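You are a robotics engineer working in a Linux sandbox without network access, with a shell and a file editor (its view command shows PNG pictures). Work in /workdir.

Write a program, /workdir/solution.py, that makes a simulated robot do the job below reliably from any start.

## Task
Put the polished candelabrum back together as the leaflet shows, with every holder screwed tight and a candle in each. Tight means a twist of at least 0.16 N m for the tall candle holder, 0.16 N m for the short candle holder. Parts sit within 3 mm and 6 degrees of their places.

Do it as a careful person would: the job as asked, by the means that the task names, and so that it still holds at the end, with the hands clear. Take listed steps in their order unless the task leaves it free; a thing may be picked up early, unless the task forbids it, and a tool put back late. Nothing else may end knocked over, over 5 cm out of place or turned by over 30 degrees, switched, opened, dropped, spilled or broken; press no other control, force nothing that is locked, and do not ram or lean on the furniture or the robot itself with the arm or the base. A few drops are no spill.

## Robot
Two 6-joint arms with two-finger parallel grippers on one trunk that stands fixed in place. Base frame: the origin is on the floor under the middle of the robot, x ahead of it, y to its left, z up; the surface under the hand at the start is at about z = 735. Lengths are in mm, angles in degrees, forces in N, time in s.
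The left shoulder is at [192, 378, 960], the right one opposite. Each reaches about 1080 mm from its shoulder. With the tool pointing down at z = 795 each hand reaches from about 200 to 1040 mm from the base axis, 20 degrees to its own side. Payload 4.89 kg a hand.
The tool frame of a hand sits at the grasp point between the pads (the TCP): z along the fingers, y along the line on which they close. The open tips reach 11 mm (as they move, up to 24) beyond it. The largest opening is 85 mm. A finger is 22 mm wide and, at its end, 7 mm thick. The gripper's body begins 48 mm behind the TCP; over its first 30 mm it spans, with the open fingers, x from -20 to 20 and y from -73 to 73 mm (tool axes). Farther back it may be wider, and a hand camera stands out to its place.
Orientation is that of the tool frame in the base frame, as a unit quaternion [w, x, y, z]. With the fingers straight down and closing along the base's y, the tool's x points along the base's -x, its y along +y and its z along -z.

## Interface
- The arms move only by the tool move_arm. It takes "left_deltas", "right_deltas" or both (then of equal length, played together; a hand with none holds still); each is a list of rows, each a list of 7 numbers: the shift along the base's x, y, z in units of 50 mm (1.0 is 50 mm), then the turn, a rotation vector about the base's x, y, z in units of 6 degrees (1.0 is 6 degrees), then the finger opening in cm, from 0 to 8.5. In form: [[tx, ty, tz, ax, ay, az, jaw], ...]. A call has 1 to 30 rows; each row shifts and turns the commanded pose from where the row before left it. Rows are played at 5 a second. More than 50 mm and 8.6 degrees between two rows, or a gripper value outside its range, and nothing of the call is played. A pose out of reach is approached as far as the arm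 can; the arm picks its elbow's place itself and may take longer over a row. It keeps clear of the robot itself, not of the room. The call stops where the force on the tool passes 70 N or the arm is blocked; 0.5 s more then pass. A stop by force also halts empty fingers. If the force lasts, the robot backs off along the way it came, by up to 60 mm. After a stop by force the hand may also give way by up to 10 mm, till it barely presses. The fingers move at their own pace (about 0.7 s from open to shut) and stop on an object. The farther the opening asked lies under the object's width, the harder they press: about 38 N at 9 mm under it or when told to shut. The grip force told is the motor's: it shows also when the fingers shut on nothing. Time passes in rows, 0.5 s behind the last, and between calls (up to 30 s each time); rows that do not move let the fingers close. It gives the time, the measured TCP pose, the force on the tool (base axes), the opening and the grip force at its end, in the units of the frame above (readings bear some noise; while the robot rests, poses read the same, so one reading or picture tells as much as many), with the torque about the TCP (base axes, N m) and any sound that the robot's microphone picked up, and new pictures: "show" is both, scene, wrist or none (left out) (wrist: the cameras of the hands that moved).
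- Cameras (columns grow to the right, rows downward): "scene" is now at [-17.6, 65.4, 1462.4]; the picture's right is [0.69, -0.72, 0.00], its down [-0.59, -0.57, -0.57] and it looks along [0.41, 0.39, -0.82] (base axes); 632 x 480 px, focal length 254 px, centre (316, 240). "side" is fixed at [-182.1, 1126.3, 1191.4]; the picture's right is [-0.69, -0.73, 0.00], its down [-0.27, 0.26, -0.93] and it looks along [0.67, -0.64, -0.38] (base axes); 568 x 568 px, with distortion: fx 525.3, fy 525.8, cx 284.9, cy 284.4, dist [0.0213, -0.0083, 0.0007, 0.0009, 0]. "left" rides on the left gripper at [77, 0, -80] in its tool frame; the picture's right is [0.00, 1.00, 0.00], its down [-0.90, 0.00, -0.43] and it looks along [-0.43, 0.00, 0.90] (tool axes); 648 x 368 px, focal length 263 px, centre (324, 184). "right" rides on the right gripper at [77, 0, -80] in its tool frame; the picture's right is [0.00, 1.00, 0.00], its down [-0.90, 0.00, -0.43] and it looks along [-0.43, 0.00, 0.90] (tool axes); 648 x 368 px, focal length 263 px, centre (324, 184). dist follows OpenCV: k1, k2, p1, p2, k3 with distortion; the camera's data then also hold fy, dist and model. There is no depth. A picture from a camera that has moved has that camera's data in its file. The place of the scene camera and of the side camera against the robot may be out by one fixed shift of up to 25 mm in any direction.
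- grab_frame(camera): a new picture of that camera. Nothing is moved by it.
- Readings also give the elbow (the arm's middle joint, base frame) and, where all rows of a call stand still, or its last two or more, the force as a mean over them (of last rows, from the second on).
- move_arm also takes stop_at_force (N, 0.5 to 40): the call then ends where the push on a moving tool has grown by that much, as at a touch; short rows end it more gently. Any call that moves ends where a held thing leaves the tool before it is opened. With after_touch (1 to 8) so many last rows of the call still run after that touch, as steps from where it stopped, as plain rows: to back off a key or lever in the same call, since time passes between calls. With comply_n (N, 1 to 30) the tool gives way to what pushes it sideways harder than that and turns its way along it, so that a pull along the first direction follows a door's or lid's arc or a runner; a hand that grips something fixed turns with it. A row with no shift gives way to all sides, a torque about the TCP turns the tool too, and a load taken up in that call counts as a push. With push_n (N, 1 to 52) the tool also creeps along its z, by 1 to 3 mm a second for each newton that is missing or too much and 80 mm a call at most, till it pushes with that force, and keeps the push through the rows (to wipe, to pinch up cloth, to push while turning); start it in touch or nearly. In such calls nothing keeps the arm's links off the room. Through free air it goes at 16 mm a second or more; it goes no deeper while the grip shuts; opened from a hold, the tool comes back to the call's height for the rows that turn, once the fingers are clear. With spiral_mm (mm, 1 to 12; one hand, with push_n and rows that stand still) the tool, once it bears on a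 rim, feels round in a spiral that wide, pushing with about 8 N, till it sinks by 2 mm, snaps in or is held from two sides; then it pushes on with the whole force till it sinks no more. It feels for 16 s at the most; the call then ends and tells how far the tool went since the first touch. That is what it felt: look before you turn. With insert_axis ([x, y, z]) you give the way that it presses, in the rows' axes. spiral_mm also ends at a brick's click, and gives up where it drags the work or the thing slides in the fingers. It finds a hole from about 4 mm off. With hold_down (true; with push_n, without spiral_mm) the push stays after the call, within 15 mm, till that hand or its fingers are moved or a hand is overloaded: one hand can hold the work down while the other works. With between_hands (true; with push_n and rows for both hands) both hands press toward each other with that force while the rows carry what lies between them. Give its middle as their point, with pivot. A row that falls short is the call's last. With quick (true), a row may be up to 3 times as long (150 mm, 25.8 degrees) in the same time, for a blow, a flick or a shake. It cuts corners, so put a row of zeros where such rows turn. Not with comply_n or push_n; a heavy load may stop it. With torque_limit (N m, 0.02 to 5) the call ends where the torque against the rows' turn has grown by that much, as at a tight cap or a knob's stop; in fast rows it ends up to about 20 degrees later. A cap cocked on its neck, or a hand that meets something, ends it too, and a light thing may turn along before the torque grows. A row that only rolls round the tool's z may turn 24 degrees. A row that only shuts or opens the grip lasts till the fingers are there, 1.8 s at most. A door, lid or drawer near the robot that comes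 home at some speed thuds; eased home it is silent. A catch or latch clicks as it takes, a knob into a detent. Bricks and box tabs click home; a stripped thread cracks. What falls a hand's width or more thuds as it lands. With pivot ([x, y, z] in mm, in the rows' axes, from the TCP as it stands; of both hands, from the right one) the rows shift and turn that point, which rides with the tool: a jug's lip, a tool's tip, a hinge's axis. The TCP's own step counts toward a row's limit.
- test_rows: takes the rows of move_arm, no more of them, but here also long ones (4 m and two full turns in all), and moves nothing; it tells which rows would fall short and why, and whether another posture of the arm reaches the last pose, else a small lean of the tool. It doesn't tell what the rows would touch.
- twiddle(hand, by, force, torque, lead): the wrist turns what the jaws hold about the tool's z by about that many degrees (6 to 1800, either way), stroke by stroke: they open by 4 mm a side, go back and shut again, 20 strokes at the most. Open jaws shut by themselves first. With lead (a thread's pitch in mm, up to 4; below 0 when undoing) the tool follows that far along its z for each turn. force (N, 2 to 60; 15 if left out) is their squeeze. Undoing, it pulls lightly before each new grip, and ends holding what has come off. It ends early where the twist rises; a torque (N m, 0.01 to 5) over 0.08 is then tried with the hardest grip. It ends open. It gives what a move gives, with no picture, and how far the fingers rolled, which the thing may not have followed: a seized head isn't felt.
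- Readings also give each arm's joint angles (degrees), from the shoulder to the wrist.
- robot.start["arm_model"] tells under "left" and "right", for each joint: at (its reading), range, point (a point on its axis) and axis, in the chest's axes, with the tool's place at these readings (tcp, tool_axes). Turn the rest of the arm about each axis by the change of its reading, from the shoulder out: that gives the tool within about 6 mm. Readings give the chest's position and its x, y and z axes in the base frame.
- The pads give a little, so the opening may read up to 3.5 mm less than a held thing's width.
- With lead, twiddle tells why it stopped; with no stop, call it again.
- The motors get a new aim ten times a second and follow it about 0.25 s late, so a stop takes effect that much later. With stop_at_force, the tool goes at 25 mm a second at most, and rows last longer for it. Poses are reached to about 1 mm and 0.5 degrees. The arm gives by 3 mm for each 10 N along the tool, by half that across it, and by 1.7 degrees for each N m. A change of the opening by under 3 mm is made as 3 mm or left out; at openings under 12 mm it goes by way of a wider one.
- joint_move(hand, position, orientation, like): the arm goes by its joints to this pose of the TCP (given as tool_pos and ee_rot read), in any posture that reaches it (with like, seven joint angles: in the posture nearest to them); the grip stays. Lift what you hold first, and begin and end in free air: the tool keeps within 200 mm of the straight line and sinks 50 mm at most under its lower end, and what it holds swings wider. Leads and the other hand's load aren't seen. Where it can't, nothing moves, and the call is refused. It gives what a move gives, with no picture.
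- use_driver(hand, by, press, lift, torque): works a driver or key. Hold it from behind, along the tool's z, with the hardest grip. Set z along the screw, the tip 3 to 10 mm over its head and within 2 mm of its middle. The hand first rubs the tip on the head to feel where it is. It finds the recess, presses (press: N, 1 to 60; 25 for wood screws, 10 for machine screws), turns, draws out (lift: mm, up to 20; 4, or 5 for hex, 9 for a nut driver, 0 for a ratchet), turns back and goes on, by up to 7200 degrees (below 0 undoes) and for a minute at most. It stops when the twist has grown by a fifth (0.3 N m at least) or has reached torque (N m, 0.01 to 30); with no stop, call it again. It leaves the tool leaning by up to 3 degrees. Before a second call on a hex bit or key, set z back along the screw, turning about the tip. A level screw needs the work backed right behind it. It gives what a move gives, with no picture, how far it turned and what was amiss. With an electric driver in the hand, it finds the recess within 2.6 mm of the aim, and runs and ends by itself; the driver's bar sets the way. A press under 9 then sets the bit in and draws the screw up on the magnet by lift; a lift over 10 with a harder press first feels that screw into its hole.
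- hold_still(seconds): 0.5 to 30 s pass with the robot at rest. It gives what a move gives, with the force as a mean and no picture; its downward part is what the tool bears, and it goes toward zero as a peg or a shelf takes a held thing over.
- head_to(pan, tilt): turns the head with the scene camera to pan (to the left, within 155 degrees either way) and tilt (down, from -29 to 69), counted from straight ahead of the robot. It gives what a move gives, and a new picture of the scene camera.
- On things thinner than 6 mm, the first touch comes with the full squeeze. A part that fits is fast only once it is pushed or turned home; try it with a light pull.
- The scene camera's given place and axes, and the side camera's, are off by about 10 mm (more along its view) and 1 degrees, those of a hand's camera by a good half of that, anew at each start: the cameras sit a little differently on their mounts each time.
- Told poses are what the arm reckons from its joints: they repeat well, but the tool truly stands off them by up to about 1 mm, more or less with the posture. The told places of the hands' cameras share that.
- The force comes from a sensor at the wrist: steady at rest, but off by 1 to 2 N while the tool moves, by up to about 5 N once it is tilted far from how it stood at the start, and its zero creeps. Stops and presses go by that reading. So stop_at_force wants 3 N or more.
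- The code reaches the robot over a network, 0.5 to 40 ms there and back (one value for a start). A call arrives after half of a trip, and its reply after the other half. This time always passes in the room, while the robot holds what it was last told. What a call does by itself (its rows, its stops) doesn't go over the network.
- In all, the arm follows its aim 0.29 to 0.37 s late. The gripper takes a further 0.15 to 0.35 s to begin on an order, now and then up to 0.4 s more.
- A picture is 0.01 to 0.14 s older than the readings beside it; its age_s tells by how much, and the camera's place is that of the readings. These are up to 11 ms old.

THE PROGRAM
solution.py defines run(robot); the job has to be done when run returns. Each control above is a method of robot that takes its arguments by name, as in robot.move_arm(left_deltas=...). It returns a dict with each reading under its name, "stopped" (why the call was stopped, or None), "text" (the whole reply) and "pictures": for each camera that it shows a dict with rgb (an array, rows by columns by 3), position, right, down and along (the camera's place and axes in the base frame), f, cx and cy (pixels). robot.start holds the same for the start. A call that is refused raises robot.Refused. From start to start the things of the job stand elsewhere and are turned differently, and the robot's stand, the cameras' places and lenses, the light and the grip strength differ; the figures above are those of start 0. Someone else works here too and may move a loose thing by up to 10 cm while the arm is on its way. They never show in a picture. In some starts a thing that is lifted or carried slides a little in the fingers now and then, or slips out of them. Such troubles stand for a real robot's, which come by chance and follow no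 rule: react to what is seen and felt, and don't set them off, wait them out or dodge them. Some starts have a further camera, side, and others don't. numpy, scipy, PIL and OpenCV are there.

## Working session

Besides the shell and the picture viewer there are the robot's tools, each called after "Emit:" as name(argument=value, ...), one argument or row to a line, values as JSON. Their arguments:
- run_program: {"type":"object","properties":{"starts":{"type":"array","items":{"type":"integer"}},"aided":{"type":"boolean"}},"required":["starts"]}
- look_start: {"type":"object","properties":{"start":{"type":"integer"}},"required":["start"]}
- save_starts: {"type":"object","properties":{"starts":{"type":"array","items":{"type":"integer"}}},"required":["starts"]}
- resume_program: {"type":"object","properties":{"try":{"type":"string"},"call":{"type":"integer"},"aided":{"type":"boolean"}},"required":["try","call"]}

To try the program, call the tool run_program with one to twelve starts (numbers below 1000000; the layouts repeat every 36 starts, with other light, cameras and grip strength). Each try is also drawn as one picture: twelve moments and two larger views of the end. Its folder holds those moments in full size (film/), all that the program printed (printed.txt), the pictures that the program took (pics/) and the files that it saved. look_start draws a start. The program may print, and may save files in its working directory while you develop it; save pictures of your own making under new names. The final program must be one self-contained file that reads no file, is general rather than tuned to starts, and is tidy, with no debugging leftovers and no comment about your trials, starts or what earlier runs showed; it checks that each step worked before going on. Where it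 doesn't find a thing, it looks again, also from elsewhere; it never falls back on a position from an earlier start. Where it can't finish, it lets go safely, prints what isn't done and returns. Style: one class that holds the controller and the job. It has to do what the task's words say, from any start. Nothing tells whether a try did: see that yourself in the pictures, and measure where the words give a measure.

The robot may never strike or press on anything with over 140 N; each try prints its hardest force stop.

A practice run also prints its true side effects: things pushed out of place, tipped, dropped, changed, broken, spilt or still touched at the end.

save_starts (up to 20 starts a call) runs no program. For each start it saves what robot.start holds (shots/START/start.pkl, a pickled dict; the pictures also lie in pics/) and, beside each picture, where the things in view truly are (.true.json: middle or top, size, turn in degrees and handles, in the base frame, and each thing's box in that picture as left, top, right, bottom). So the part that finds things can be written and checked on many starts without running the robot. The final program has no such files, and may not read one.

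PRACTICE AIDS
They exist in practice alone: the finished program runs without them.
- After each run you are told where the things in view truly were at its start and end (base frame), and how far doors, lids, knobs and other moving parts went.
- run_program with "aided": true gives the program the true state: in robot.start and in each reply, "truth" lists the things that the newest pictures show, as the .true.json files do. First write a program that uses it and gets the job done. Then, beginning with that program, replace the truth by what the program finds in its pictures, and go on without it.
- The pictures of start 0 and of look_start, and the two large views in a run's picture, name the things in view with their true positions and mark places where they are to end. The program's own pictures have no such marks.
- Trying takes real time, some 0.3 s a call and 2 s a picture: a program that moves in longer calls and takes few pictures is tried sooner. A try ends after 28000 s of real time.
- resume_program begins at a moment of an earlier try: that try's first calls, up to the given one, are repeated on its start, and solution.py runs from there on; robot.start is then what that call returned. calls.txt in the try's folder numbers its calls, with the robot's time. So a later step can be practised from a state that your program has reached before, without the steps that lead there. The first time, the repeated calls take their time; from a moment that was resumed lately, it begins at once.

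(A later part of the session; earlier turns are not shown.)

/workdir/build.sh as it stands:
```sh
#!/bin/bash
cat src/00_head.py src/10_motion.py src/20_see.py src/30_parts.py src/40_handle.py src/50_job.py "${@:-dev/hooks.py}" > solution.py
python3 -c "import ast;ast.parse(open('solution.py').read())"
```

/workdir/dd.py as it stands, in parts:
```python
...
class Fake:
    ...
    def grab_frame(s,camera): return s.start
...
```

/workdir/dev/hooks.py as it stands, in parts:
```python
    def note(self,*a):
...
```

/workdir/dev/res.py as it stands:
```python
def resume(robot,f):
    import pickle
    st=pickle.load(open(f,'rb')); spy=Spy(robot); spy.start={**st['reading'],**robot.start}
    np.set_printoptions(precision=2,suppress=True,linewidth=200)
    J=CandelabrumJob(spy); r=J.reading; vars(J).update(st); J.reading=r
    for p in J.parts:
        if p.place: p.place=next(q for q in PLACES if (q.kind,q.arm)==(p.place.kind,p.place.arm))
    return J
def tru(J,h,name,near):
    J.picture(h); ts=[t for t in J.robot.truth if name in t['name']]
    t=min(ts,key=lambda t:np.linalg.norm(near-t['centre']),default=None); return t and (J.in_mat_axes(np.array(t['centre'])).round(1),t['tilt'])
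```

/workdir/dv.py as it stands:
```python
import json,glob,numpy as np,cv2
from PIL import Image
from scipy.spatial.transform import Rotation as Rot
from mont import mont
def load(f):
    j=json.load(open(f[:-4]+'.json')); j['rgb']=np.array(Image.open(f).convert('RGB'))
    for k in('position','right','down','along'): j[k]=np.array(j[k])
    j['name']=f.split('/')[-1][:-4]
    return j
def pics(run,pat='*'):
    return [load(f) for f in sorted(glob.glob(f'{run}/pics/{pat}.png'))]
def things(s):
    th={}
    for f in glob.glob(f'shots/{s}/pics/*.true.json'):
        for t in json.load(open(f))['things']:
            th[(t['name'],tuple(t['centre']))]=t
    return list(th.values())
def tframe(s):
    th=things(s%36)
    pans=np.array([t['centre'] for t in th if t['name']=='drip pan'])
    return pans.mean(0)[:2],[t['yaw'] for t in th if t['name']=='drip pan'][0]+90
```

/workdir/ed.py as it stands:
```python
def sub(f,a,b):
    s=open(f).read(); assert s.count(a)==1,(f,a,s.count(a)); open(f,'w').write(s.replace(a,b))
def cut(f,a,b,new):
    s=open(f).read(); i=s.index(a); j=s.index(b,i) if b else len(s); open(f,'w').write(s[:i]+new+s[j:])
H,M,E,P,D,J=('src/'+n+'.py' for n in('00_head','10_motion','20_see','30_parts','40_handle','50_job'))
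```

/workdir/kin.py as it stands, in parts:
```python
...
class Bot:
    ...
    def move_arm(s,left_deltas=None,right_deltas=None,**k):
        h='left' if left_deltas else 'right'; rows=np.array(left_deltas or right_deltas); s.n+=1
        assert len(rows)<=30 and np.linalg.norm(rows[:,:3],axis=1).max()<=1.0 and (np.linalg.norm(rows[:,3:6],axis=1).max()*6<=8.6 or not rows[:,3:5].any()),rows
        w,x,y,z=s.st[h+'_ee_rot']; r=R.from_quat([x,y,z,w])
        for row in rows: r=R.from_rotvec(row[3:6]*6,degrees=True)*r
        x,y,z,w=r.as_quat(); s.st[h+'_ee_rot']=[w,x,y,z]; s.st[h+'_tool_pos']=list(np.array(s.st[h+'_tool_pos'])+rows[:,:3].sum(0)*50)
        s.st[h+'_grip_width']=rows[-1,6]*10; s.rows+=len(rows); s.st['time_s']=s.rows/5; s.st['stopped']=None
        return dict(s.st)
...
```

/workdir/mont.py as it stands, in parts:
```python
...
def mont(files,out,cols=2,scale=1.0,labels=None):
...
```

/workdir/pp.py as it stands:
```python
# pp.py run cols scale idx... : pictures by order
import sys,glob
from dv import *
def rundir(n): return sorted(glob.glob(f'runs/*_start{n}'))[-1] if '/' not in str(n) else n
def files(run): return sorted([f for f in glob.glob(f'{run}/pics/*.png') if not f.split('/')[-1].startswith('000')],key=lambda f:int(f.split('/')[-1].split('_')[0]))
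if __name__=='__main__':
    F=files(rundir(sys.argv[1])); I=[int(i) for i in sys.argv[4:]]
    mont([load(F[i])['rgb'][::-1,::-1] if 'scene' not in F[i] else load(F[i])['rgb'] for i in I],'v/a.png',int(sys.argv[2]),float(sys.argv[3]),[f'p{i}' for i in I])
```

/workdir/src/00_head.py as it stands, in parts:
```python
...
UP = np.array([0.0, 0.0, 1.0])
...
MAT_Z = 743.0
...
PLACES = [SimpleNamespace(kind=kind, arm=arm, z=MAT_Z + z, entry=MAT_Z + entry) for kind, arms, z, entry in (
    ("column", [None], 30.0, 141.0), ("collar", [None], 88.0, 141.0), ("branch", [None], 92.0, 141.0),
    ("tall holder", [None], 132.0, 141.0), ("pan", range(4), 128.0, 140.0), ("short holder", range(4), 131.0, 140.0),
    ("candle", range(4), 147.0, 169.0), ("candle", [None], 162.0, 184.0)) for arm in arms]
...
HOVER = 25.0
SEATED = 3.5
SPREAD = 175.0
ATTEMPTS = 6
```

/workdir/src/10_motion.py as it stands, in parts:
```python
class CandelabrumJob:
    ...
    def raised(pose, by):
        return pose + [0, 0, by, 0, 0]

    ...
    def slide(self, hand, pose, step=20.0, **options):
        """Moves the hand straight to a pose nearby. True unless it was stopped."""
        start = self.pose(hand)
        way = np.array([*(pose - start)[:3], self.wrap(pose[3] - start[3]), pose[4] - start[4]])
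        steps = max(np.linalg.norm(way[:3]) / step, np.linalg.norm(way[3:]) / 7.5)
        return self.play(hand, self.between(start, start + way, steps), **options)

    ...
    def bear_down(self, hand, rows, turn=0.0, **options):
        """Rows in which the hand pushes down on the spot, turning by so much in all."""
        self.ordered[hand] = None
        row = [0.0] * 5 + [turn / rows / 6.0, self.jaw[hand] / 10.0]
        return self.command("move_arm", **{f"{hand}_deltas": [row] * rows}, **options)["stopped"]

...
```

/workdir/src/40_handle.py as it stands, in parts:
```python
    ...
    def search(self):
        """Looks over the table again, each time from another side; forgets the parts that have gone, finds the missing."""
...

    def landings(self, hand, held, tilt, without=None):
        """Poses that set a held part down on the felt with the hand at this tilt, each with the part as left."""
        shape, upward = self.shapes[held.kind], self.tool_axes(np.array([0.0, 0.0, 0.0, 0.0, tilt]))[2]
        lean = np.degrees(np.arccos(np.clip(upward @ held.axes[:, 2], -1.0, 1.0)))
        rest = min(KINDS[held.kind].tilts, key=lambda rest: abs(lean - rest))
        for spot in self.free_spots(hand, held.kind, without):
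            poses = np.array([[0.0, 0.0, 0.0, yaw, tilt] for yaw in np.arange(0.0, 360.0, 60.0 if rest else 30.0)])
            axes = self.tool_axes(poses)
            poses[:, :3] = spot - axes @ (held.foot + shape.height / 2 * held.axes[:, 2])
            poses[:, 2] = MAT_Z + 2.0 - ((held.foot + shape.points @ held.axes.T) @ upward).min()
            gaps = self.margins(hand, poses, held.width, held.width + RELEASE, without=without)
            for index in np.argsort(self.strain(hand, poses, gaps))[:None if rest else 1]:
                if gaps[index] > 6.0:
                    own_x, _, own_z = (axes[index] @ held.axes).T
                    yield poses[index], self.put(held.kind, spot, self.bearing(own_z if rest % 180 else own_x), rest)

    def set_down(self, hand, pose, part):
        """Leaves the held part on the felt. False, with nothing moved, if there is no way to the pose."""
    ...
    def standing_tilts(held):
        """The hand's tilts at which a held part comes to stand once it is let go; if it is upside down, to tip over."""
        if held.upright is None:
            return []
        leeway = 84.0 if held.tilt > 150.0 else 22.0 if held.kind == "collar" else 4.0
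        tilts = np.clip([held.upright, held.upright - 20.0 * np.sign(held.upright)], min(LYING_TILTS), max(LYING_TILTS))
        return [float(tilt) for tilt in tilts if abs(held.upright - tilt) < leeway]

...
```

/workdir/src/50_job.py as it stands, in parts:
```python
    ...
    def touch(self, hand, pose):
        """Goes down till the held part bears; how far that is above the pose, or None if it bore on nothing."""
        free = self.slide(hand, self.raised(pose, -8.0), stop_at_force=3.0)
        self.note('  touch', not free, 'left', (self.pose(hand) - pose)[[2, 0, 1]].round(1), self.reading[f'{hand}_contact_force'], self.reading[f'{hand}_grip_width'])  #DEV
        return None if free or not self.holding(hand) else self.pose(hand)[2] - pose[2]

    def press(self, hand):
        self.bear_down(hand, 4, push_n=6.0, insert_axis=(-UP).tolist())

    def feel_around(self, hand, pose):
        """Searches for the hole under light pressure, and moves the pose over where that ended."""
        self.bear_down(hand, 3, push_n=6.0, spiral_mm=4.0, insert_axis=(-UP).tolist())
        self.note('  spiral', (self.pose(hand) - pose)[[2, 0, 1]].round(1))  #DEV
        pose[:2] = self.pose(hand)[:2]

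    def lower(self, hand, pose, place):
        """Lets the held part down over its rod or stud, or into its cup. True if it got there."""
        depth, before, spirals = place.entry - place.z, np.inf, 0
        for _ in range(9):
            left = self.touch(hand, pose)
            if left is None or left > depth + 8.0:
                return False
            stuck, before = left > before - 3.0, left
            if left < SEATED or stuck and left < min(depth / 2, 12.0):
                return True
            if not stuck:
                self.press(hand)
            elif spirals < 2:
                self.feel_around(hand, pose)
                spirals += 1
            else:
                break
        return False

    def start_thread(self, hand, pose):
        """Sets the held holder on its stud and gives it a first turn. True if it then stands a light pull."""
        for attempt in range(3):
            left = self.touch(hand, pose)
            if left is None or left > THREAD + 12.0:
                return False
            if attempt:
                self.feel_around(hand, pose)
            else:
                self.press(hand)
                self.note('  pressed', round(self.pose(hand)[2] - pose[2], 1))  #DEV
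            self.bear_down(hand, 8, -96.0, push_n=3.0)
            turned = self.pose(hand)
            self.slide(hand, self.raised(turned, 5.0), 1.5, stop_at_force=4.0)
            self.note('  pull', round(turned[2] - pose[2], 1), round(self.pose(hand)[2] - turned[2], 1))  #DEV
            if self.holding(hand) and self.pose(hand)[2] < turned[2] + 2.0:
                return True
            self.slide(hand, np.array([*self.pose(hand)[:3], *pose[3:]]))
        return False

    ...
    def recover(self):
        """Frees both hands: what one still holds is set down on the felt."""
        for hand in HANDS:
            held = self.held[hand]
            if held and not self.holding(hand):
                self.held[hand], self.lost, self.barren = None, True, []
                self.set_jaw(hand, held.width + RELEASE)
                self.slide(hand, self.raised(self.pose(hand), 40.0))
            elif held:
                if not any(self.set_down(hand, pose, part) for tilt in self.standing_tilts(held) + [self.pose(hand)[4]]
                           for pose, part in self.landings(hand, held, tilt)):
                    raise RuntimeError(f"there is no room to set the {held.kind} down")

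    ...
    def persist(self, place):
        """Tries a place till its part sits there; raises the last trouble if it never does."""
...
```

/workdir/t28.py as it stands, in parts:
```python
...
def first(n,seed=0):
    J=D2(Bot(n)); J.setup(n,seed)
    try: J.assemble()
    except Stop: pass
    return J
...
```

View /workdir/runs/041_start3033/film.png

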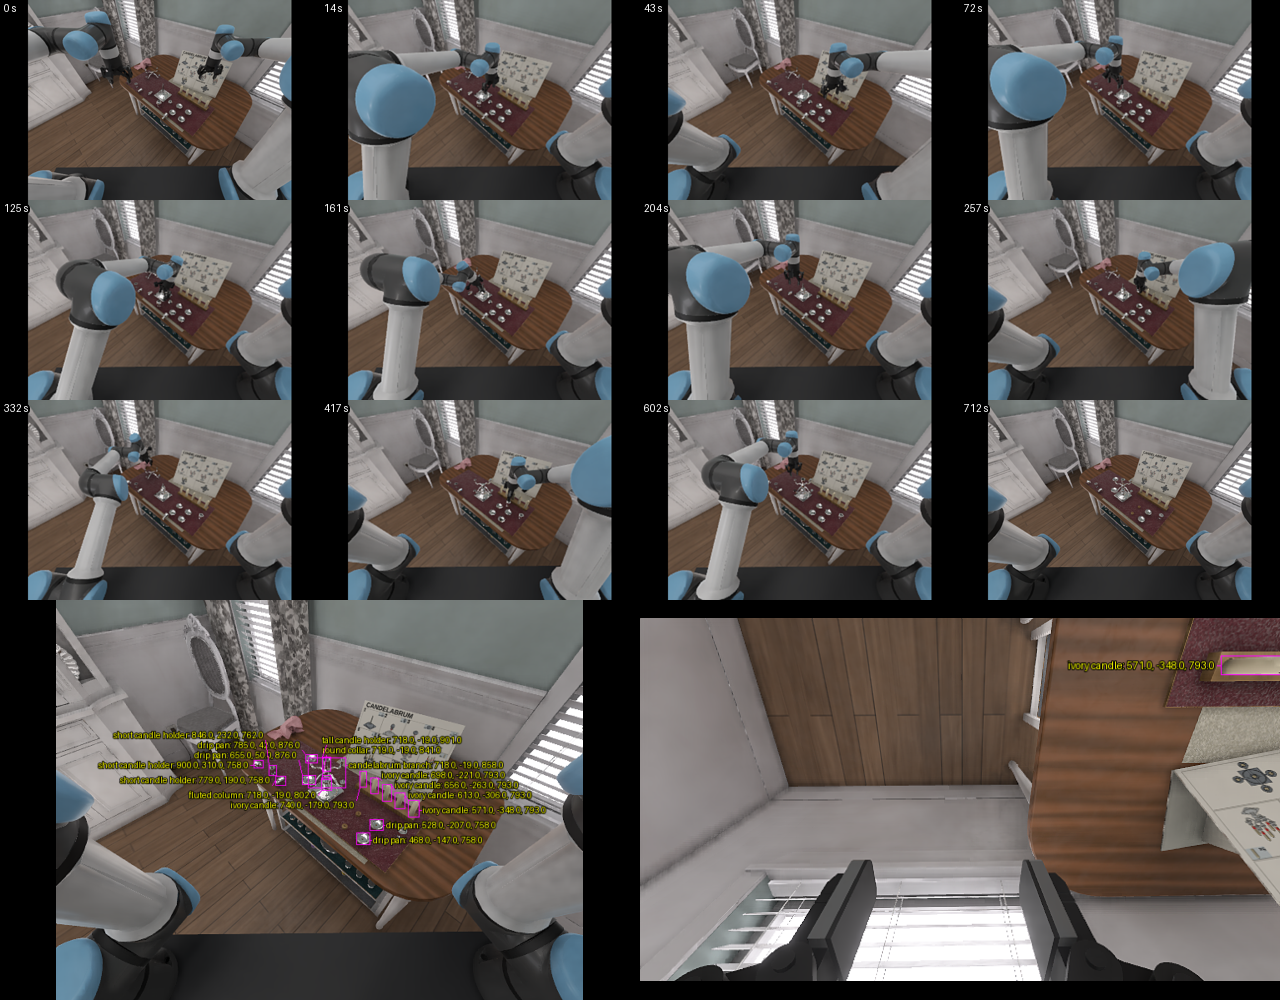

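```bash
cd /workdir; ls runs/041_start3033 runs/041_start3033/film; tail -50 runs/041_start3033/calls.txt | xargs; ls runs/041_start3033/pics/*.png | wc -l; python3 - <<'EOF'
from pp import *
F=files('runs/041_start3033'); print(len(F)); print([f.split('/')[-1] for f in F[-14:]])
I=list(range(len(F)-9,len(F)))
mont([load(F[i])['rgb'][::-1,::-1] for i in I],'v/a.png',3,0.8,[f'p{i}' for i in I])
EOF
```

```text
runs/041_start3033:
calls.txt
film
film.png
pics
printed.txt
solution.py

runs/041_start3033/film:
00_0s.png
01_14s.png
02_43s.png
03_72s.png
04_125s.png
05_161s.png
06_204s.png
07_257s.png
08_332s.png
09_417s.png
10_602s.png
11_712s.png
202 586.1 s move_arm 203 586.1 s grab_frame 204 596.1 s move_arm 205 602.3 s move_arm 206 602.3 s grab_frame 207 605.3 s move_arm 208 605.3 s grab_frame 209 606.8 s move_arm 210 611.7 s move_arm 211 611.7 s grab_frame 212 612.7 s move_arm 213 615.2 s move_arm 214 617.3 s move_arm 215 619.0 s move_arm 216 620.7 s move_arm 217 627.1 s move_arm 218 629.5 s move_arm 219 630.8 s move_arm 220 632.7 s move_arm 221 632.7 s grab_frame 222 638.8 s move_arm 223 644.0 s move_arm 224 644.0 s grab_frame 225 647.5 s move_arm 226 647.5 s grab_frame 227 657.4 s move_arm 228 657.5 s grab_frame 229 660.9 s move_arm 230 660.9 s grab_frame 231 662.2 s move_arm 232 664.5 s move_arm 233 664.6 s grab_frame 234 665.5 s move_arm 235 668.1 s move_arm 236 670.2 s move_arm 237 672.0 s move_arm 238 673.7 s move_arm 239 677.1 s move_arm 240 679.2 s move_arm 241 680.7 s move_arm 242 681.7 s move_arm 243 687.6 s move_arm 244 688.6 s move_arm 245 696.1 s move_arm 246 697.1 s move_arm 247 698.7 s move_arm 248 702.9 s move_arm 249 704.2 s move_arm 250 706.1 s move_arm 251 712.4 s move_arm
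74
70
['212_right.png', '214_right.png', '217_right.png', '238_right.png', '240_right.png', '244_left.png', '246_left.png', '249_left.png', '259_left.png', '263_right.png', '265_right.png', '267_right.png', '269_right.png', '272_right.png']
```

View /workdir/v/a.png

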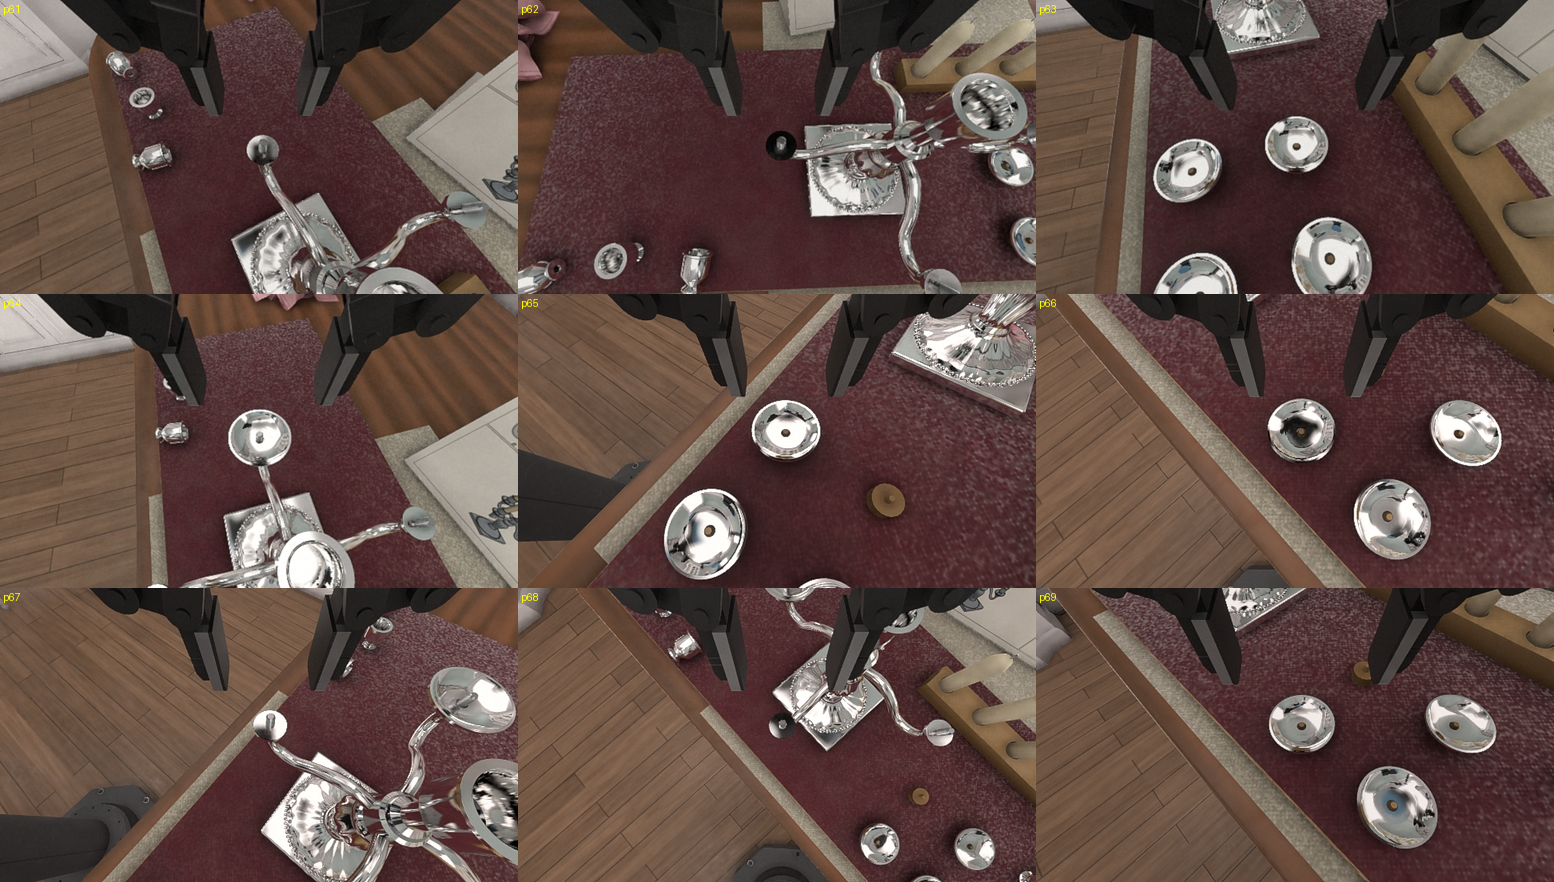

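```bash
cd /workdir && cat > solution.py <<'EOF'
import numpy as np
def run(robot):
    s=robot.start
    for k in('right_tool_pos','right_ee_rot','right_grip_width','right_grasp_force','right_contact_force'): print(k,s[k])
    o=robot.grab_frame(camera='right')
    for t in o['truth']:
        if 'pan' in t['name'] or 'branch' in t['name'] or 'tall' in t['name']: print(t['name'],t['centre'],t['yaw'],t['tilt'])
    o=robot.grab_frame(camera='scene')
    for t in o['truth']:
        if 'pan' in t['name'] or 'branch' in t['name'] or 'tall' in t['name']: print(t['name'],t['centre'],t['yaw'],t['tilt'])
EOF
```

```text
(no output)
```

Emit:
resume_program(
  try="041_start3033",
  call=239,
  aided=true,
)

```text
start 3033: the program ran to its end; ended at 677 s after 2 calls; force stops 0; side effects: drip pan is still touched; picture: runs/042_start3033/film.png
truly, at the start (base frame, mm): fluted column middle [610.0, 15.0, 772.0], turned 135.0 degrees; round collar middle [640.0, -78.0, 753.0], turned -148.0 degrees; candelabrum branch middle [1026.0, 87.0, 766.0], turned -35.0 degrees; drip pan middle [528.0, -87.0, 758.0], turned -135.0 degrees; drip pan middle [468.0, -147.0, 758.0], turned -135.0 degrees; drip pan middle [588.0, -147.0, 758.0], turned -135.0 degrees; drip pan middle [528.0, -207.0, 758.0], turned -135.0 degrees; ivory candle middle [740.0, -179.0, 793.0], turned -135.0 degrees; ivory candle middle [698.0, -221.0, 793.0], turned -135.0 degrees; ivory candle middle [656.0, -263.0, 793.0], turned -135.0 degrees; ivory candle middle [613.0, -306.0, 793.0], turned -135.0 degrees; ivory candle middle [571.0, -348.0, 793.0], turned -135.0 degrees; tall candle holder middle [499.0, -28.0, 753.0], turned 135.0 degrees; short candle holder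 middle [778.0, 189.0, 758.0], turned 126.0 degrees; short candle holder middle [846.0, 232.0, 762.0], turned -45.0 degrees; short candle holder middle [901.0, 309.0, 758.0], turned -117.0 degrees
truly, at the end (base frame, mm): fluted column middle [723.0, -19.0, 802.0], turned 141.0 degrees; round collar middle [723.0, -19.0, 841.0], turned -176.0 degrees; candelabrum branch middle [722.0, -20.0, 858.0], turned -45.0 degrees; drip pan middle [657.0, 45.0, 905.0], turned -135.0 degrees; drip pan middle [468.0, -147.0, 758.0], turned -135.0 degrees; drip pan middle [787.0, 45.0, 876.0], turned -135.0 degrees; drip pan middle [528.0, -207.0, 758.0], turned -135.0 degrees; ivory candle middle [740.0, -179.0, 793.0], turned -135.0 degrees; ivory candle middle [698.0, -221.0, 793.0], turned -135.0 degrees; ivory candle middle [656.0, -263.0, 793.0], turned -135.0 degrees; ivory candle middle [613.0, -306.0, 793.0], turned -135.0 degrees; ivory candle middle [571.0, -348.0, 793.0], turned -135.0 degrees; tall candle holder middle [723.0, -19.0, 901.0], turned 115.0 degrees; short candle holder middle [779.0, 190.0, 758.0], turned 66.0 degrees; short candle holder middle [846.0, 232.0, 762.0], turned -45.0 degrees; short candle holder middle [900.0, 310.0, 758.0], turned -175.0 degrees
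right_tool_pos [656.4, 45.1, 926.5]
right_ee_rot [-0.001, 0.002, 1.0, 0.002]
right_grip_width 48.4
right_grasp_force 28.8
right_contact_force [-0.8, -1.1, 0.5]
candelabrum branch [722.0, -20.0, 858.0] -45.0 0
drip pan [657.0, 45.0, 905.0] -135.0 1
drip pan [468.0, -147.0, 758.0] -135.0 0
drip pan [787.0, 45.0, 876.0] -135.0 0
drip pan [528.0, -207.0, 758.0] -135.0 0
tall candle holder [723.0, -19.0, 901.0] 115.0 0
candelabrum branch [722.0, -20.0, 858.0] -45.0 0
drip pan [657.0, 45.0, 905.0] -135.0 1
drip pan [468.0, -147.0, 758.0] -135.0 0
drip pan [787.0, 45.0, 876.0] -135.0 0
drip pan [528.0, -207.0, 758.0] -135.0 0
tall candle holder [723.0, -19.0, 901.0] 115.0 0
```

```bash
cd /workdir && cat > solution.py <<'EOF'
import numpy as np
def run(robot):
    s=robot.start
    print(s['right_tool_pos'],s['right_grip_width'])
    jaw=(49.7-4.5-6)/10
    o=robot.move_arm(right_deltas=[[0,0,0,0,0,0,jaw]]*3,push_n=6.0,spiral_mm=4.0,insert_axis=[0,0,-1.0])
    print(o['stopped']); print([l for l in o['text'].splitlines() if 'left' not in l[:6]]); print([k for k in o])
EOF
python3 - <<'EOF'
import re,glob
R=[]
for f in sorted(glob.glob('runs/0[23][0-9]_*/log.txt')):
    kind=None; L=open(f).read().splitlines()
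    for i,l in enumerate(L):
        m=re.search(r'===== (\D+?) (None|\d)',l)
        if m: kind=m[1]
        m=re.search(r'hover .* err \[\s*(\S+)\s+(\S+)\s+(\S+?)\s*\] t(\d+)',l)
        if m and (abs(float(m[3]))>2.0 or np.hypot(float(m[1]),float(m[2]))>2.5 if (np:=__import__('numpy')) else 0):
            print(f[5:-8],kind,m.groups(),[re.sub(r'.*left \[\s*(\S+).*',r'\1',x) for x in L[i+1:i+5] if 'touch' in x], 'SPIRAL' if any('spiral' in x for x in L[i+1:i+5]) else '')
EOF
```

```text
025_start1 branch ('-0.7', '0.1', '2.3', '6') ['17.5', '2.7'] SPIRAL
026_start1 pan ('0.4', '-0.5', '-5.3', '4') ['-4.'] 
026_start22 candle ('2.7', '-1.7', '0.5', '1') ['0.6'] 
027_start10 branch ('0.1', '-0.5', '-5.', '5') ['24.8', '-5.1'] SPIRAL
027_start10 pan ('1.1', '-0.1', '-5.8', '1') ['-5.6'] 
027_start11 short holder ('0.8', '-0.', '-2.1', '1') ['5.7'] SPIRAL
027_start2 branch ('4.1', '0.1', '0.2', '1') ['30.', '-0.4'] SPIRAL
027_start4 branch ('4.', '-0.3', '0.3', '0') ['30.1', '-0.6'] SPIRAL
027_start9 branch ('4.1', '-0.5', '-0.1', '1') ['29.5', '-0.6'] SPIRAL
028_start12 short holder ('0.', '-0.3', '-3.2', '0') ['3.7'] 
028_start12 short holder ('-1.1', '1.', '14.5', '4') ['22.7'] 
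028_start12 candle ('-2.2', '-1.2', '0.6', '2') ['0.5'] 
028_start12 candle ('0.7', '0.1', '5.2', '2') ['5.6', '4.5'] SPIRAL
028_start13 short holder ('0.8', '0.2', '11.9', '1') ['18.5'] 
028_start16 pan ('-0.4', '-0.4', '2.7', '0') ['2.7'] 
028_start16 short holder ('0.5', '-0.6', '-4.1', '0') ['3.2'] 
028_start6 pan ('1.2', '-0.4', '-2.3', '3') ['-1.9'] 
028_start8 column ('-1.2', '-3.9', '14.1', '1') ['123.9'] 
029_start379 collar ('0.4', '-0.1', '4.', '1') ['40.4', '3.2'] SPIRAL
029_start385 short holder ('0.4', '-1.3', '-2.8', '1') ['3.6'] 
029_start388 collar ('-1.4', '1.6', '-3.', '15') ['51.', '-2.1'] SPIRAL
029_start388 short holder ('0.4', '0.1', '-2.5', '1') ['33.4'] 
029_start388 short holder ('-6.8', '6.4', '-2.4', '33') ['33.2'] 
029_start390 pan ('3.2', '1.7', '-3.7', '2') ['8.5', '-3.3'] SPIRAL
032_start720 short holder ('-1.5', '0.1', '8.8', '1') ['12.1'] 
032_start725 tall holder ('0.9', '0.2', '-3.2', '1') ['1.7'] 
032_start736 short holder ('0.3', '-0.4', '-3.7', '0') ['0.5'] 
032_start743 candle ('2.5', '0.1', '-0.', '0') ['-0.1'] 
032_start748 branch ('0.5', '-0.8', '7.6', '0') ['6.3', '6.3'] 
032_start755 pan ('-0.9', '0.5', '-6.6', '1') ['-7.'] 
033_start721 pan ('-0.1', '-0.4', '-4.4', '22') ['-0.2'] 
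033_start723 branch ('0.3', '1.', '-5.9', '6') ['24.2', '13.1', '6.1', '0.7'] 
033_start724 candle ('-0.3', '0.2', '3.', '1') ['21.7', '4.2', '2.8'] 
037_start1086 tall holder ('0.1', '1.1', '16.2', '1') ['20.'] 
037_start1088 candle ('0.6', '-0.3', '2.8', '0') ['2.5'] 
037_start1092 branch ('2.5', '0.5', '0.4', '0') ['-0.7'] 
038_start1097 short holder ('-0.2', '-0.8', '-2.2', '0') ['4.9'] 
038_start1100 short holder ('-0.', '-0.1', '-4.1', '0') ['-0.7'] 
038_start1100 short holder ('0.1', '-0.6', '11.7', '0') ['18.1'] 
038_start1102 pan ('0.6', '1.1', '-2.9', '2') ['-2.7'] 
038_start1105 pan ('1.5', '1.2', '-6.5', '2') ['3.7', '-6.6'] 
038_start1105 pan ('0.', '0.1', '-6.1', '0') ['-6.3'] 
038_start1105 short holder ('-0.5', '-0.4', '12.4', '3') ['20.5'] 
039_start1112 pan ('0.6', '-0.3', '-3.7', '0') ['6.3', '-4.3'] 
039_start1113 pan ('0.7', '0.4', '-6.7', '2') ['-6.5'] 
039_start2002 short holder ('0.7', '0.6', '7.6', '2') ['11.4'] 
039_start2003 candle ('1.', '-0.3', '2.3', '2') ['2.8'] 
039_start2004 pan ('2.5', '0.4', '0.1', '1') ['10.1', '-0.2'] 
039_start2004 pan ('2.6', '-0.2', '-0.', '2') ['-0.4'] 
039_start2005 pan ('-2.5', '-2.2', '1.5', '28') ['15.8', '15.3', '-0.8'] SPIRAL
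039_start2005 short holder ('-0.2', '-0.3', '-5.1', '1') ['2.'] 
039_start2006 pan ('-1.4', '0.3', '-3.5', '4') ['-2.8'] 
039_start2008 collar ('-1.', '1.6', '-2.3', '13') ['49.8', '40.3', '18.8', '6.6'] 
039_start2008 pan ('1.1', '-0.4', '5.7', '1') ['15.8', '5.1', '4.9'] 
039_start2008 short holder ('0.7', '0.4', '-2.2', '1') ['4.5'] 
039_start2009 pan ('-0.3', '-0.5', '4.4', '2') ['4.8', '3.5'] 
```

Emit:
resume_program(
  try="041_start3033",
  call=242,
  aided=true,
)

```text
start 3033: the program ran to its end; ended at 688 s after 1 calls; force stops 0; side effects: drip pan is still touched; picture: runs/043_start3033/film.png
truly, at the start (base frame, mm): fluted column middle [610.0, 15.0, 772.0], turned 135.0 degrees; round collar middle [640.0, -78.0, 753.0], turned -148.0 degrees; candelabrum branch middle [1026.0, 87.0, 766.0], turned -35.0 degrees; drip pan middle [528.0, -87.0, 758.0], turned -135.0 degrees; drip pan middle [468.0, -147.0, 758.0], turned -135.0 degrees; drip pan middle [588.0, -147.0, 758.0], turned -135.0 degrees; drip pan middle [528.0, -207.0, 758.0], turned -135.0 degrees; ivory candle middle [740.0, -179.0, 793.0], turned -135.0 degrees; ivory candle middle [698.0, -221.0, 793.0], turned -135.0 degrees; ivory candle middle [656.0, -263.0, 793.0], turned -135.0 degrees; ivory candle middle [613.0, -306.0, 793.0], turned -135.0 degrees; ivory candle middle [571.0, -348.0, 793.0], turned -135.0 degrees; tall candle holder middle [499.0, -28.0, 753.0], turned 135.0 degrees; short candle holder middle [778.0, 189.0, 758.0], turned 126.0 degrees; short candle holder middle [846.0, 232.0, 762.0], turned -45.0 degrees; short candle holder middle [901.0, 309.0, 758.0], turned -117.0 degrees
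truly, at the end (base frame, mm): fluted column middle [720.0, -19.0, 802.0], turned 139.0 degrees; round collar middle [721.0, -19.0, 841.0], turned -177.0 degrees; candelabrum branch middle [720.0, -19.0, 858.0], turned -46.0 degrees; drip pan middle [656.0, 47.0, 876.0], turned -135.0 degrees; drip pan middle [468.0, -147.0, 758.0], turned -135.0 degrees; drip pan middle [786.0, 44.0, 876.0], turned -136.0 degrees; drip pan middle [528.0, -207.0, 758.0], turned -135.0 degrees; ivory candle middle [740.0, -179.0, 793.0], turned -135.0 degrees; ivory candle middle [698.0, -221.0, 793.0], turned -135.0 degrees; ivory candle middle [656.0, -263.0, 793.0], turned -135.0 degrees; ivory candle middle [613.0, -306.0, 793.0], turned -135.0 degrees; ivory candle middle [571.0, -348.0, 793.0], turned -135.0 degrees; tall candle holder middle [720.0, -19.0, 901.0], turned 114.0 degrees; short candle holder middle [779.0, 190.0, 758.0], turned 66.0 degrees; short candle holder middle [846.0, 232.0, 762.0], turned -45.0 degrees; short candle holder middle [900.0, 310.0, 758.0], turned -175.0 degrees
[656.6, 45.2, 897.2] 48.4
stopped in row 3 (right hand): it sank and bears again, or is held from two sides; the commanded pose is now the measured one
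['time_s: 687.6', 'right_tool_pos: [656.2, 48.1, 897.2]', 'right_ee_rot: [-0.001, 0.003, 1.0, -0.005]', 'right_contact_force: [-0.4, -0.5, 1.5]', 'right_mean force: [-0.36, 0.07, 6.41]', 'right_moment: [0.1, -0.09, 0.01]', 'right_grip_width: 48.4', 'right_grasp_force: 28.7', 'right_joint angles: [28.1, 41.4, 0.0, 69.3, 110.3, 90.5, 28.4]', 'right_elbow: [305.0, -281.0, 1279.1]', "right joints allow a turn about the tool's z of: [140.0, -200.0]", 'the right tool went since the first touch: [-0.4, 2.8, 0.1]', 'chest position: [-0.1, -0.1, 960.0]', 'chest axes: [[1.0, 0.0001, 0.0001], [-0.0001, 1.0, 0.0], [-0.0001, 0.0, 1.0]]', 'head pan, tilt: [0.0, 49.1]', 'stopped in row 3 (right hand): it sank and bears again, or is held from two sides; the commanded pose is now the measured one']
['stopped', 'text', 'time_s', 'left_tool_pos', 'left_ee_rot', 'left_contact_force', 'left_mean force', 'left_moment', 'left_grip_width', 'left_grasp_force', 'left_joint angles', 'left_elbow', 'right_tool_pos', 'right_ee_rot', 'right_contact_force', 'right_mean force', 'right_moment', 'right_grip_width', 'right_grasp_force', 'right_joint angles', 'right_elbow', "right joints allow a turn about the tool's z of", 'the right tool went since the first touch', 'chest position', 'chest axes', 'head pan, tilt', 'stopped in row 3 (right hand)', 'truth', 'pictures']
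```

```bash
cd /workdir && python3 - <<'EOF'
from ed import *
cut(J,'    def feel_around(self, hand, pose):','    def start_thread(','''    def feel_around(self, hand, pose):
        """Searches for the hole under light pressure and moves the pose over where that ended. True if it is in."""
        stopped = self.bear_down(hand, 3, push_n=6.0, spiral_mm=4.0, insert_axis=(-UP).tolist())
        self.note('  spiral', (self.pose(hand) - pose)[[2, 0, 1]].round(1), (stopped or '')[25:75])  #DEV
        pose[:2] = self.pose(hand)[:2]
        return "held from two sides" in (stopped or "")

    def lower(self, hand, pose, place):
        """Lets the held part down over its rod or stud, or into its cup. True if it got there.

        A part that has slid down in the fingers is home early: past the entry, it just goes no deeper.
        """
        depth, before, spirals, inside = place.entry - place.z, np.inf, 0, False
        for _ in range(9):
            left = self.touch(hand, pose)
            if left is None or left > depth + SLID:
                return False
            stuck, before = left > before - 3.0, left
            if left < SEATED or stuck and left < (SLID if inside else min(depth - 2.5, 12.0)):
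                return True
            if not stuck:
                self.press(hand)
            elif spirals < 2:
                inside = self.feel_around(hand, pose)
                spirals += 1
            else:
                break
        return False

''')
sub(J,"if left is None or left > depth + SLID:","if left is None or left > depth + 8.0:")
sub(J,"free = self.slide(hand, self.raised(pose, -8.0), stop_at_force=3.0)","free = self.slide(hand, self.raised(pose, -11.0), stop_at_force=3.0)")
sub(H,"SEATED = 3.5\n","SEATED = 3.5\nSLID = 16.0\n")
sub(D,'''    def landings(self, hand, held, tilt, without=None):
        """Poses that set a held part down on the felt with the hand at this tilt, each with the part as left."""
''','''    def landings(self, hand, held, tilt, without=None, above=2.0):
        """Poses that bring a held part just above the felt with the hand at this tilt, each with the part as left."""
''')
sub(D,"poses[:, 2] = MAT_Z + 2.0 - (","poses[:, 2] = MAT_Z + above - (")
sub(J,'''        """Frees both hands: what one still holds is set down on the felt."""
''','''        """Frees both hands: what one still holds is set down on the felt, if need be with the finger tips landing first."""
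''')
sub(J,'''        """Frees both hands: what one still holds is set down on the felt, if need be with the finger tips landing first."""
''','''        """Frees both hands: what one still holds is set down on the felt, if need be finger tips first."""
''')
sub(J,'''                if not any(self.set_down(hand, pose, part) for tilt in self.standing_tilts(held) + [self.pose(hand)[4]]
                           for pose, part in self.landings(hand, held, tilt)):
''','''                tilts = self.standing_tilts(held) + [self.pose(hand)[4]]
                if not any(self.set_down(hand, pose, part) for above, tilt in itertools.product((2.0, 12.0), tilts)
                           for pose, part in self.landings(hand, held, tilt, above=above)):
''')
EOF
cat > dev/x1.py <<'EOF'
def run(robot):
    J=resume(robot,'/workdir/runs/039_start2009/state259.pkl')
    lower=J.lower; n=[0]
    def bad(hand,pose,place):
        n[0]+=1
        ok=lower(hand,pose,place)
        return ok and n[0] not in (1,3,4)
    J.lower=bad
    try:
        for p in PLACES[3:7]: J.persist(p)
    finally: print(''.join(l[:130]+'\n' for l in open('log.txt').read().splitlines()[:200] if any(w in l for w in('====','TROUBLE','set down','pick','touch','sits','spiral'))))
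EOF
./build.sh dev/hooks.py dev/res.py dev/x1.py && ls runs/039_start2009/*.pkl
```

```text
runs/039_start2009/state164.pkl
runs/039_start2009/state259.pkl
runs/039_start2009/survey.pkl
```

Emit:
resume_program(
  try="039_start2009",
  call=259,
  aided=true,
)

```text
start 2009: the program crashed; ended at 849 s after 67 calls; force stops 0; side effects: drip pan is still touched; picture: runs/044_start2009/film.png
truly, at the start (base frame, mm): fluted column middle [645.0, -91.0, 772.0], turned 137.0 degrees; round collar middle [836.0, -181.0, 750.0], turned 36.0 degrees; candelabrum branch middle [1004.0, 45.0, 766.0], turned -43.0 degrees; drip pan middle [528.0, -87.0, 758.0], turned -135.0 degrees; drip pan middle [468.0, -147.0, 758.0], turned -135.0 degrees; drip pan middle [588.0, -147.0, 758.0], turned -135.0 degrees; drip pan middle [528.0, -207.0, 758.0], turned -135.0 degrees; ivory candle middle [740.0, -179.0, 793.0], turned -135.0 degrees; ivory candle middle [698.0, -221.0, 793.0], turned -135.0 degrees; ivory candle middle [655.0, -264.0, 793.0], turned -135.0 degrees; ivory candle middle [613.0, -306.0, 793.0], turned -135.0 degrees; ivory candle middle [571.0, -349.0, 793.0], turned -135.0 degrees; tall candle holder middle [784.0, -240.0, 752.0], turned -50.0 degrees; short candle holder middle [888.0, 143.0, 758.0], turned 131.0 degrees; short candle holder middle [896.0, 282.0, 758.0], turned -81.0 degrees; short candle holder middle [924.0, 191.0, 758.0], turned -17.0 degrees
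truly, at the end (base frame, mm): fluted column middle [723.0, -19.0, 802.0], turned 139.0 degrees; round collar middle [722.0, -19.0, 841.0], turned -35.0 degrees; candelabrum branch middle [723.0, -19.0, 858.0], turned -45.0 degrees; drip pan middle [528.0, -87.0, 758.0], turned -135.0 degrees; drip pan middle [468.0, -147.0, 758.0], turned -135.0 degrees; drip pan middle [788.0, 46.0, 913.0], turned -135.0 degrees; drip pan middle [528.0, -207.0, 758.0], turned -135.0 degrees; ivory candle middle [740.0, -179.0, 793.0], turned -135.0 degrees; ivory candle middle [698.0, -221.0, 793.0], turned -135.0 degrees; ivory candle middle [655.0, -264.0, 793.0], turned -135.0 degrees; ivory candle middle [613.0, -306.0, 793.0], turned -135.0 degrees; ivory candle middle [571.0, -349.0, 793.0], turned -135.0 degrees; tall candle holder middle [723.0, -20.0, 901.0], turned 87.0 degrees; short candle holder middle [888.0, 144.0, 758.0], turned 72.0 degrees; short candle holder middle [897.0, 282.0, 758.0], turned -21.0 degrees; short candle holder middle [923.0, 190.0, 758.0], turned -77.0 degrees
[582 #0 p-1] ===== tall holder None
[659 #32 p11] pick tall holder right [-30.   0.] bite 12.0 open 48.5 cost 0 w 29.6 19.0 [ 0.  -0.6 -0.3]
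[669 #37 p12]   touch True left [ 4.4  0.5 -1. ] [-0.8, -1.4, -0.7] 29.6
[794 #46 p12] ===== pan 0
[835 #61 p17] pick pan left [30.  0.] bite 12.0 open 67.7 cost 1 w 48.1 20.9 [-0.1  0.  -0. ]
[847 #66 p18]   touch True left [-0.2  0.3  0.3] [0.1, 0.1, 0.8] 48.1
[849 #67 p18] TROUBLE the pan did not go onto its place

Traceback (most recent call last):
  File "solution.py", line 1903, in persist
    self.fit(place)
    ~~~~~~~~^^^^^^^
  File "solution.py", line 1853, in fit
    raise RuntimeError(f"the {place.kind} did not go onto its place")
RuntimeError: the pan did not go onto its place

During handling of the above exception, another exception occurred:

Traceback (most recent call last):
  File "solution.py", line 2015, in run
    for p in PLACES[3:7]: J.persist(p)
                          ~~~~~~~~~^^^
  File "solution.py", line 1905, in persist
    import sys; self.note('TROUBLE', sys.exc_info()[1])  #DEV
                ~~~~~~~~~^^^^^^^^^^^^^^^^^^^^^^^^^^^^^^
  File "solution.py", line 1953, in note
    pickle.dump(st,open(f'state{self.robot.n}.pkl','wb'))
    ~~~~~~~~~~~^^^^^^^^^^^^^^^^^^^^^^^^^^^^^^^^^^^^^^^^^^
AttributeError: Can't get local object 'run.<locals>.bad'
```

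```bash
cd /workdir && sed -i 's/    J.lower=bad/    CandelabrumJob.lower=lambda s,*a:bad(*a)/' dev/x1.py && ./build.sh dev/hooks.py dev/res.py dev/x1.py && echo ok
```

```text
ok
```

Emit:
resume_program(
  try="039_start2009",
  call=259,
  aided=true,
)

```text
start 2009: the program ran to its end; ended at 1111 s after 189 calls; force stops 0; side effects: none; picture: runs/045_start2009/film.png
truly, at the start (base frame, mm): fluted column middle [645.0, -91.0, 772.0], turned 137.0 degrees; round collar middle [836.0, -181.0, 750.0], turned 36.0 degrees; candelabrum branch middle [1004.0, 45.0, 766.0], turned -43.0 degrees; drip pan middle [528.0, -87.0, 758.0], turned -135.0 degrees; drip pan middle [468.0, -147.0, 758.0], turned -135.0 degrees; drip pan middle [588.0, -147.0, 758.0], turned -135.0 degrees; drip pan middle [528.0, -207.0, 758.0], turned -135.0 degrees; ivory candle middle [740.0, -179.0, 793.0], turned -135.0 degrees; ivory candle middle [698.0, -221.0, 793.0], turned -135.0 degrees; ivory candle middle [655.0, -264.0, 793.0], turned -135.0 degrees; ivory candle middle [613.0, -306.0, 793.0], turned -135.0 degrees; ivory candle middle [571.0, -349.0, 793.0], turned -135.0 degrees; tall candle holder middle [784.0, -240.0, 752.0], turned -50.0 degrees; short candle holder middle [888.0, 143.0, 758.0], turned 131.0 degrees; short candle holder middle [896.0, 282.0, 758.0], turned -81.0 degrees; short candle holder middle [924.0, 191.0, 758.0], turned -17.0 degrees
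truly, at the end (base frame, mm): fluted column middle [723.0, -19.0, 802.0], turned 139.0 degrees; round collar middle [722.0, -19.0, 841.0], turned -35.0 degrees; candelabrum branch middle [722.0, -20.0, 858.0], turned -45.0 degrees; drip pan middle [787.0, 46.0, 876.0], turned -135.0 degrees; drip pan middle [468.0, -147.0, 758.0], turned -135.0 degrees; drip pan middle [657.0, 46.0, 876.0], turned 172.0 degrees; drip pan middle [658.0, -85.0, 876.0], turned -135.0 degrees; ivory candle middle [740.0, -179.0, 793.0], turned -135.0 degrees; ivory candle middle [698.0, -221.0, 793.0], turned -135.0 degrees; ivory candle middle [655.0, -264.0, 793.0], turned -135.0 degrees; ivory candle middle [613.0, -306.0, 793.0], turned -135.0 degrees; ivory candle middle [571.0, -349.0, 793.0], turned -135.0 degrees; tall candle holder middle [723.0, -20.0, 901.0], turned 103.0 degrees; short candle holder middle [888.0, 144.0, 758.0], turned 72.0 degrees; short candle holder middle [897.0, 282.0, 758.0], turned -21.0 degrees; short candle holder middle [923.0, 190.0, 758.0], turned -77.0 degrees
[582 #0 p-1] ===== tall holder None
[659 #32 p11] pick tall holder right [-30.   0.] bite 12.0 open 48.5 cost 0 w 29.6 19.8 [-0.   0.   0.1]
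[669 #37 p12]   touch True left [ 4.   0.2 -1.1] [-0.8, 0.1, -0.4] 29.6
[794 #46 p12] ===== pan 0
[831 #60 p17] pick pan right [-15.   0.] bite 12.0 open 67.7 cost 1 w 49.6 20.1 [-0.4 -0.1  0.1]
[843 #65 p18]   touch True left [-0.3 -0.6  0.1] [0.0, 0.7, 1.7] 49.6
[845 #66 p18] TROUBLE the pan did not go onto its place
[845 #66 p18] ===== pan 0
[855 #69 p18] set down pan 0 [  25. -215.  748.] [300.   0.] dz -8.7
[893 #85 p23] pick pan right [-0.  0.] bite 12.0 open 67.7 cost 0 w 48.1 21.7 [-0.3 -0.1  0.2]
[903 #90 p24]   touch True left [10.5  0.1  0.3] [-0.6, 0.3, 0.5] 48.1
[906 #92 p24]   touch True left [ 0.  -0.1 -0.1] [0.1, 1.1, 0.8] 48.1
[909 #95 p25]   sits pan 0.78
[909 #95 p25] ===== pan 1
[941 #109 p30] pick pan right [-45.   0.] bite 6.0 open 67.7 cost 36 w 48.3 17.8 [0.1 0.1 0.4]
[951 #114 p31]   touch True left [-0.7 -0.1  0.5] [0.0, 0.4, 0.7] 48.3
[953 #115 p31] TROUBLE the pan did not go onto its place
[953 #115 p31] ===== pan 1
[961 #118 p31] set down pan 0 [  25. -215.  748.] [300.   0.] dz -2.9
[998 #134 p36] pick pan right [-45.   0.] bite 6.0 open 67.7 cost 36 w 50.0 20.4 [ 0.3 -0.1  0.2]
[1008 #139 p37]   touch True left [-0.4  0.1 -0.4] [0.2, 1.0, 0.9] 49.6
[1010 #140 p37] TROUBLE the pan did not go onto its place
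[1010 #140 p37] ===== pan 1
[1018 #143 p37] set down pan 0 [  25. -215.  748.] [300.   0.] dz -3.2
[1056 #159 p42] pick pan right [-45.   0.] bite 6.0 open 67.7 cost 31 w 49.6 19.1 [-0.3 -0.   0.6]
[1066 #164 p43]   touch True left [-0.4 -0.1 -0.2] [-0.6, 1.0, 1.1] 49.1
[1069 #167 p44]   sits pan 0.51
[1069 #167 p44] ===== pan 2
[1098 #181 p49] pick pan right [-15.   0.] bite 12.0 open 67.7 cost 0 w 49.6 20.1 [ 0.1  0.3 -0.2]
[1108 #186 p50]   touch True left [ 0.  -0.1 -0.2] [0.0, 1.2, 1.4] 49.6
[1111 #189 p51]   sits pan 0.68
```

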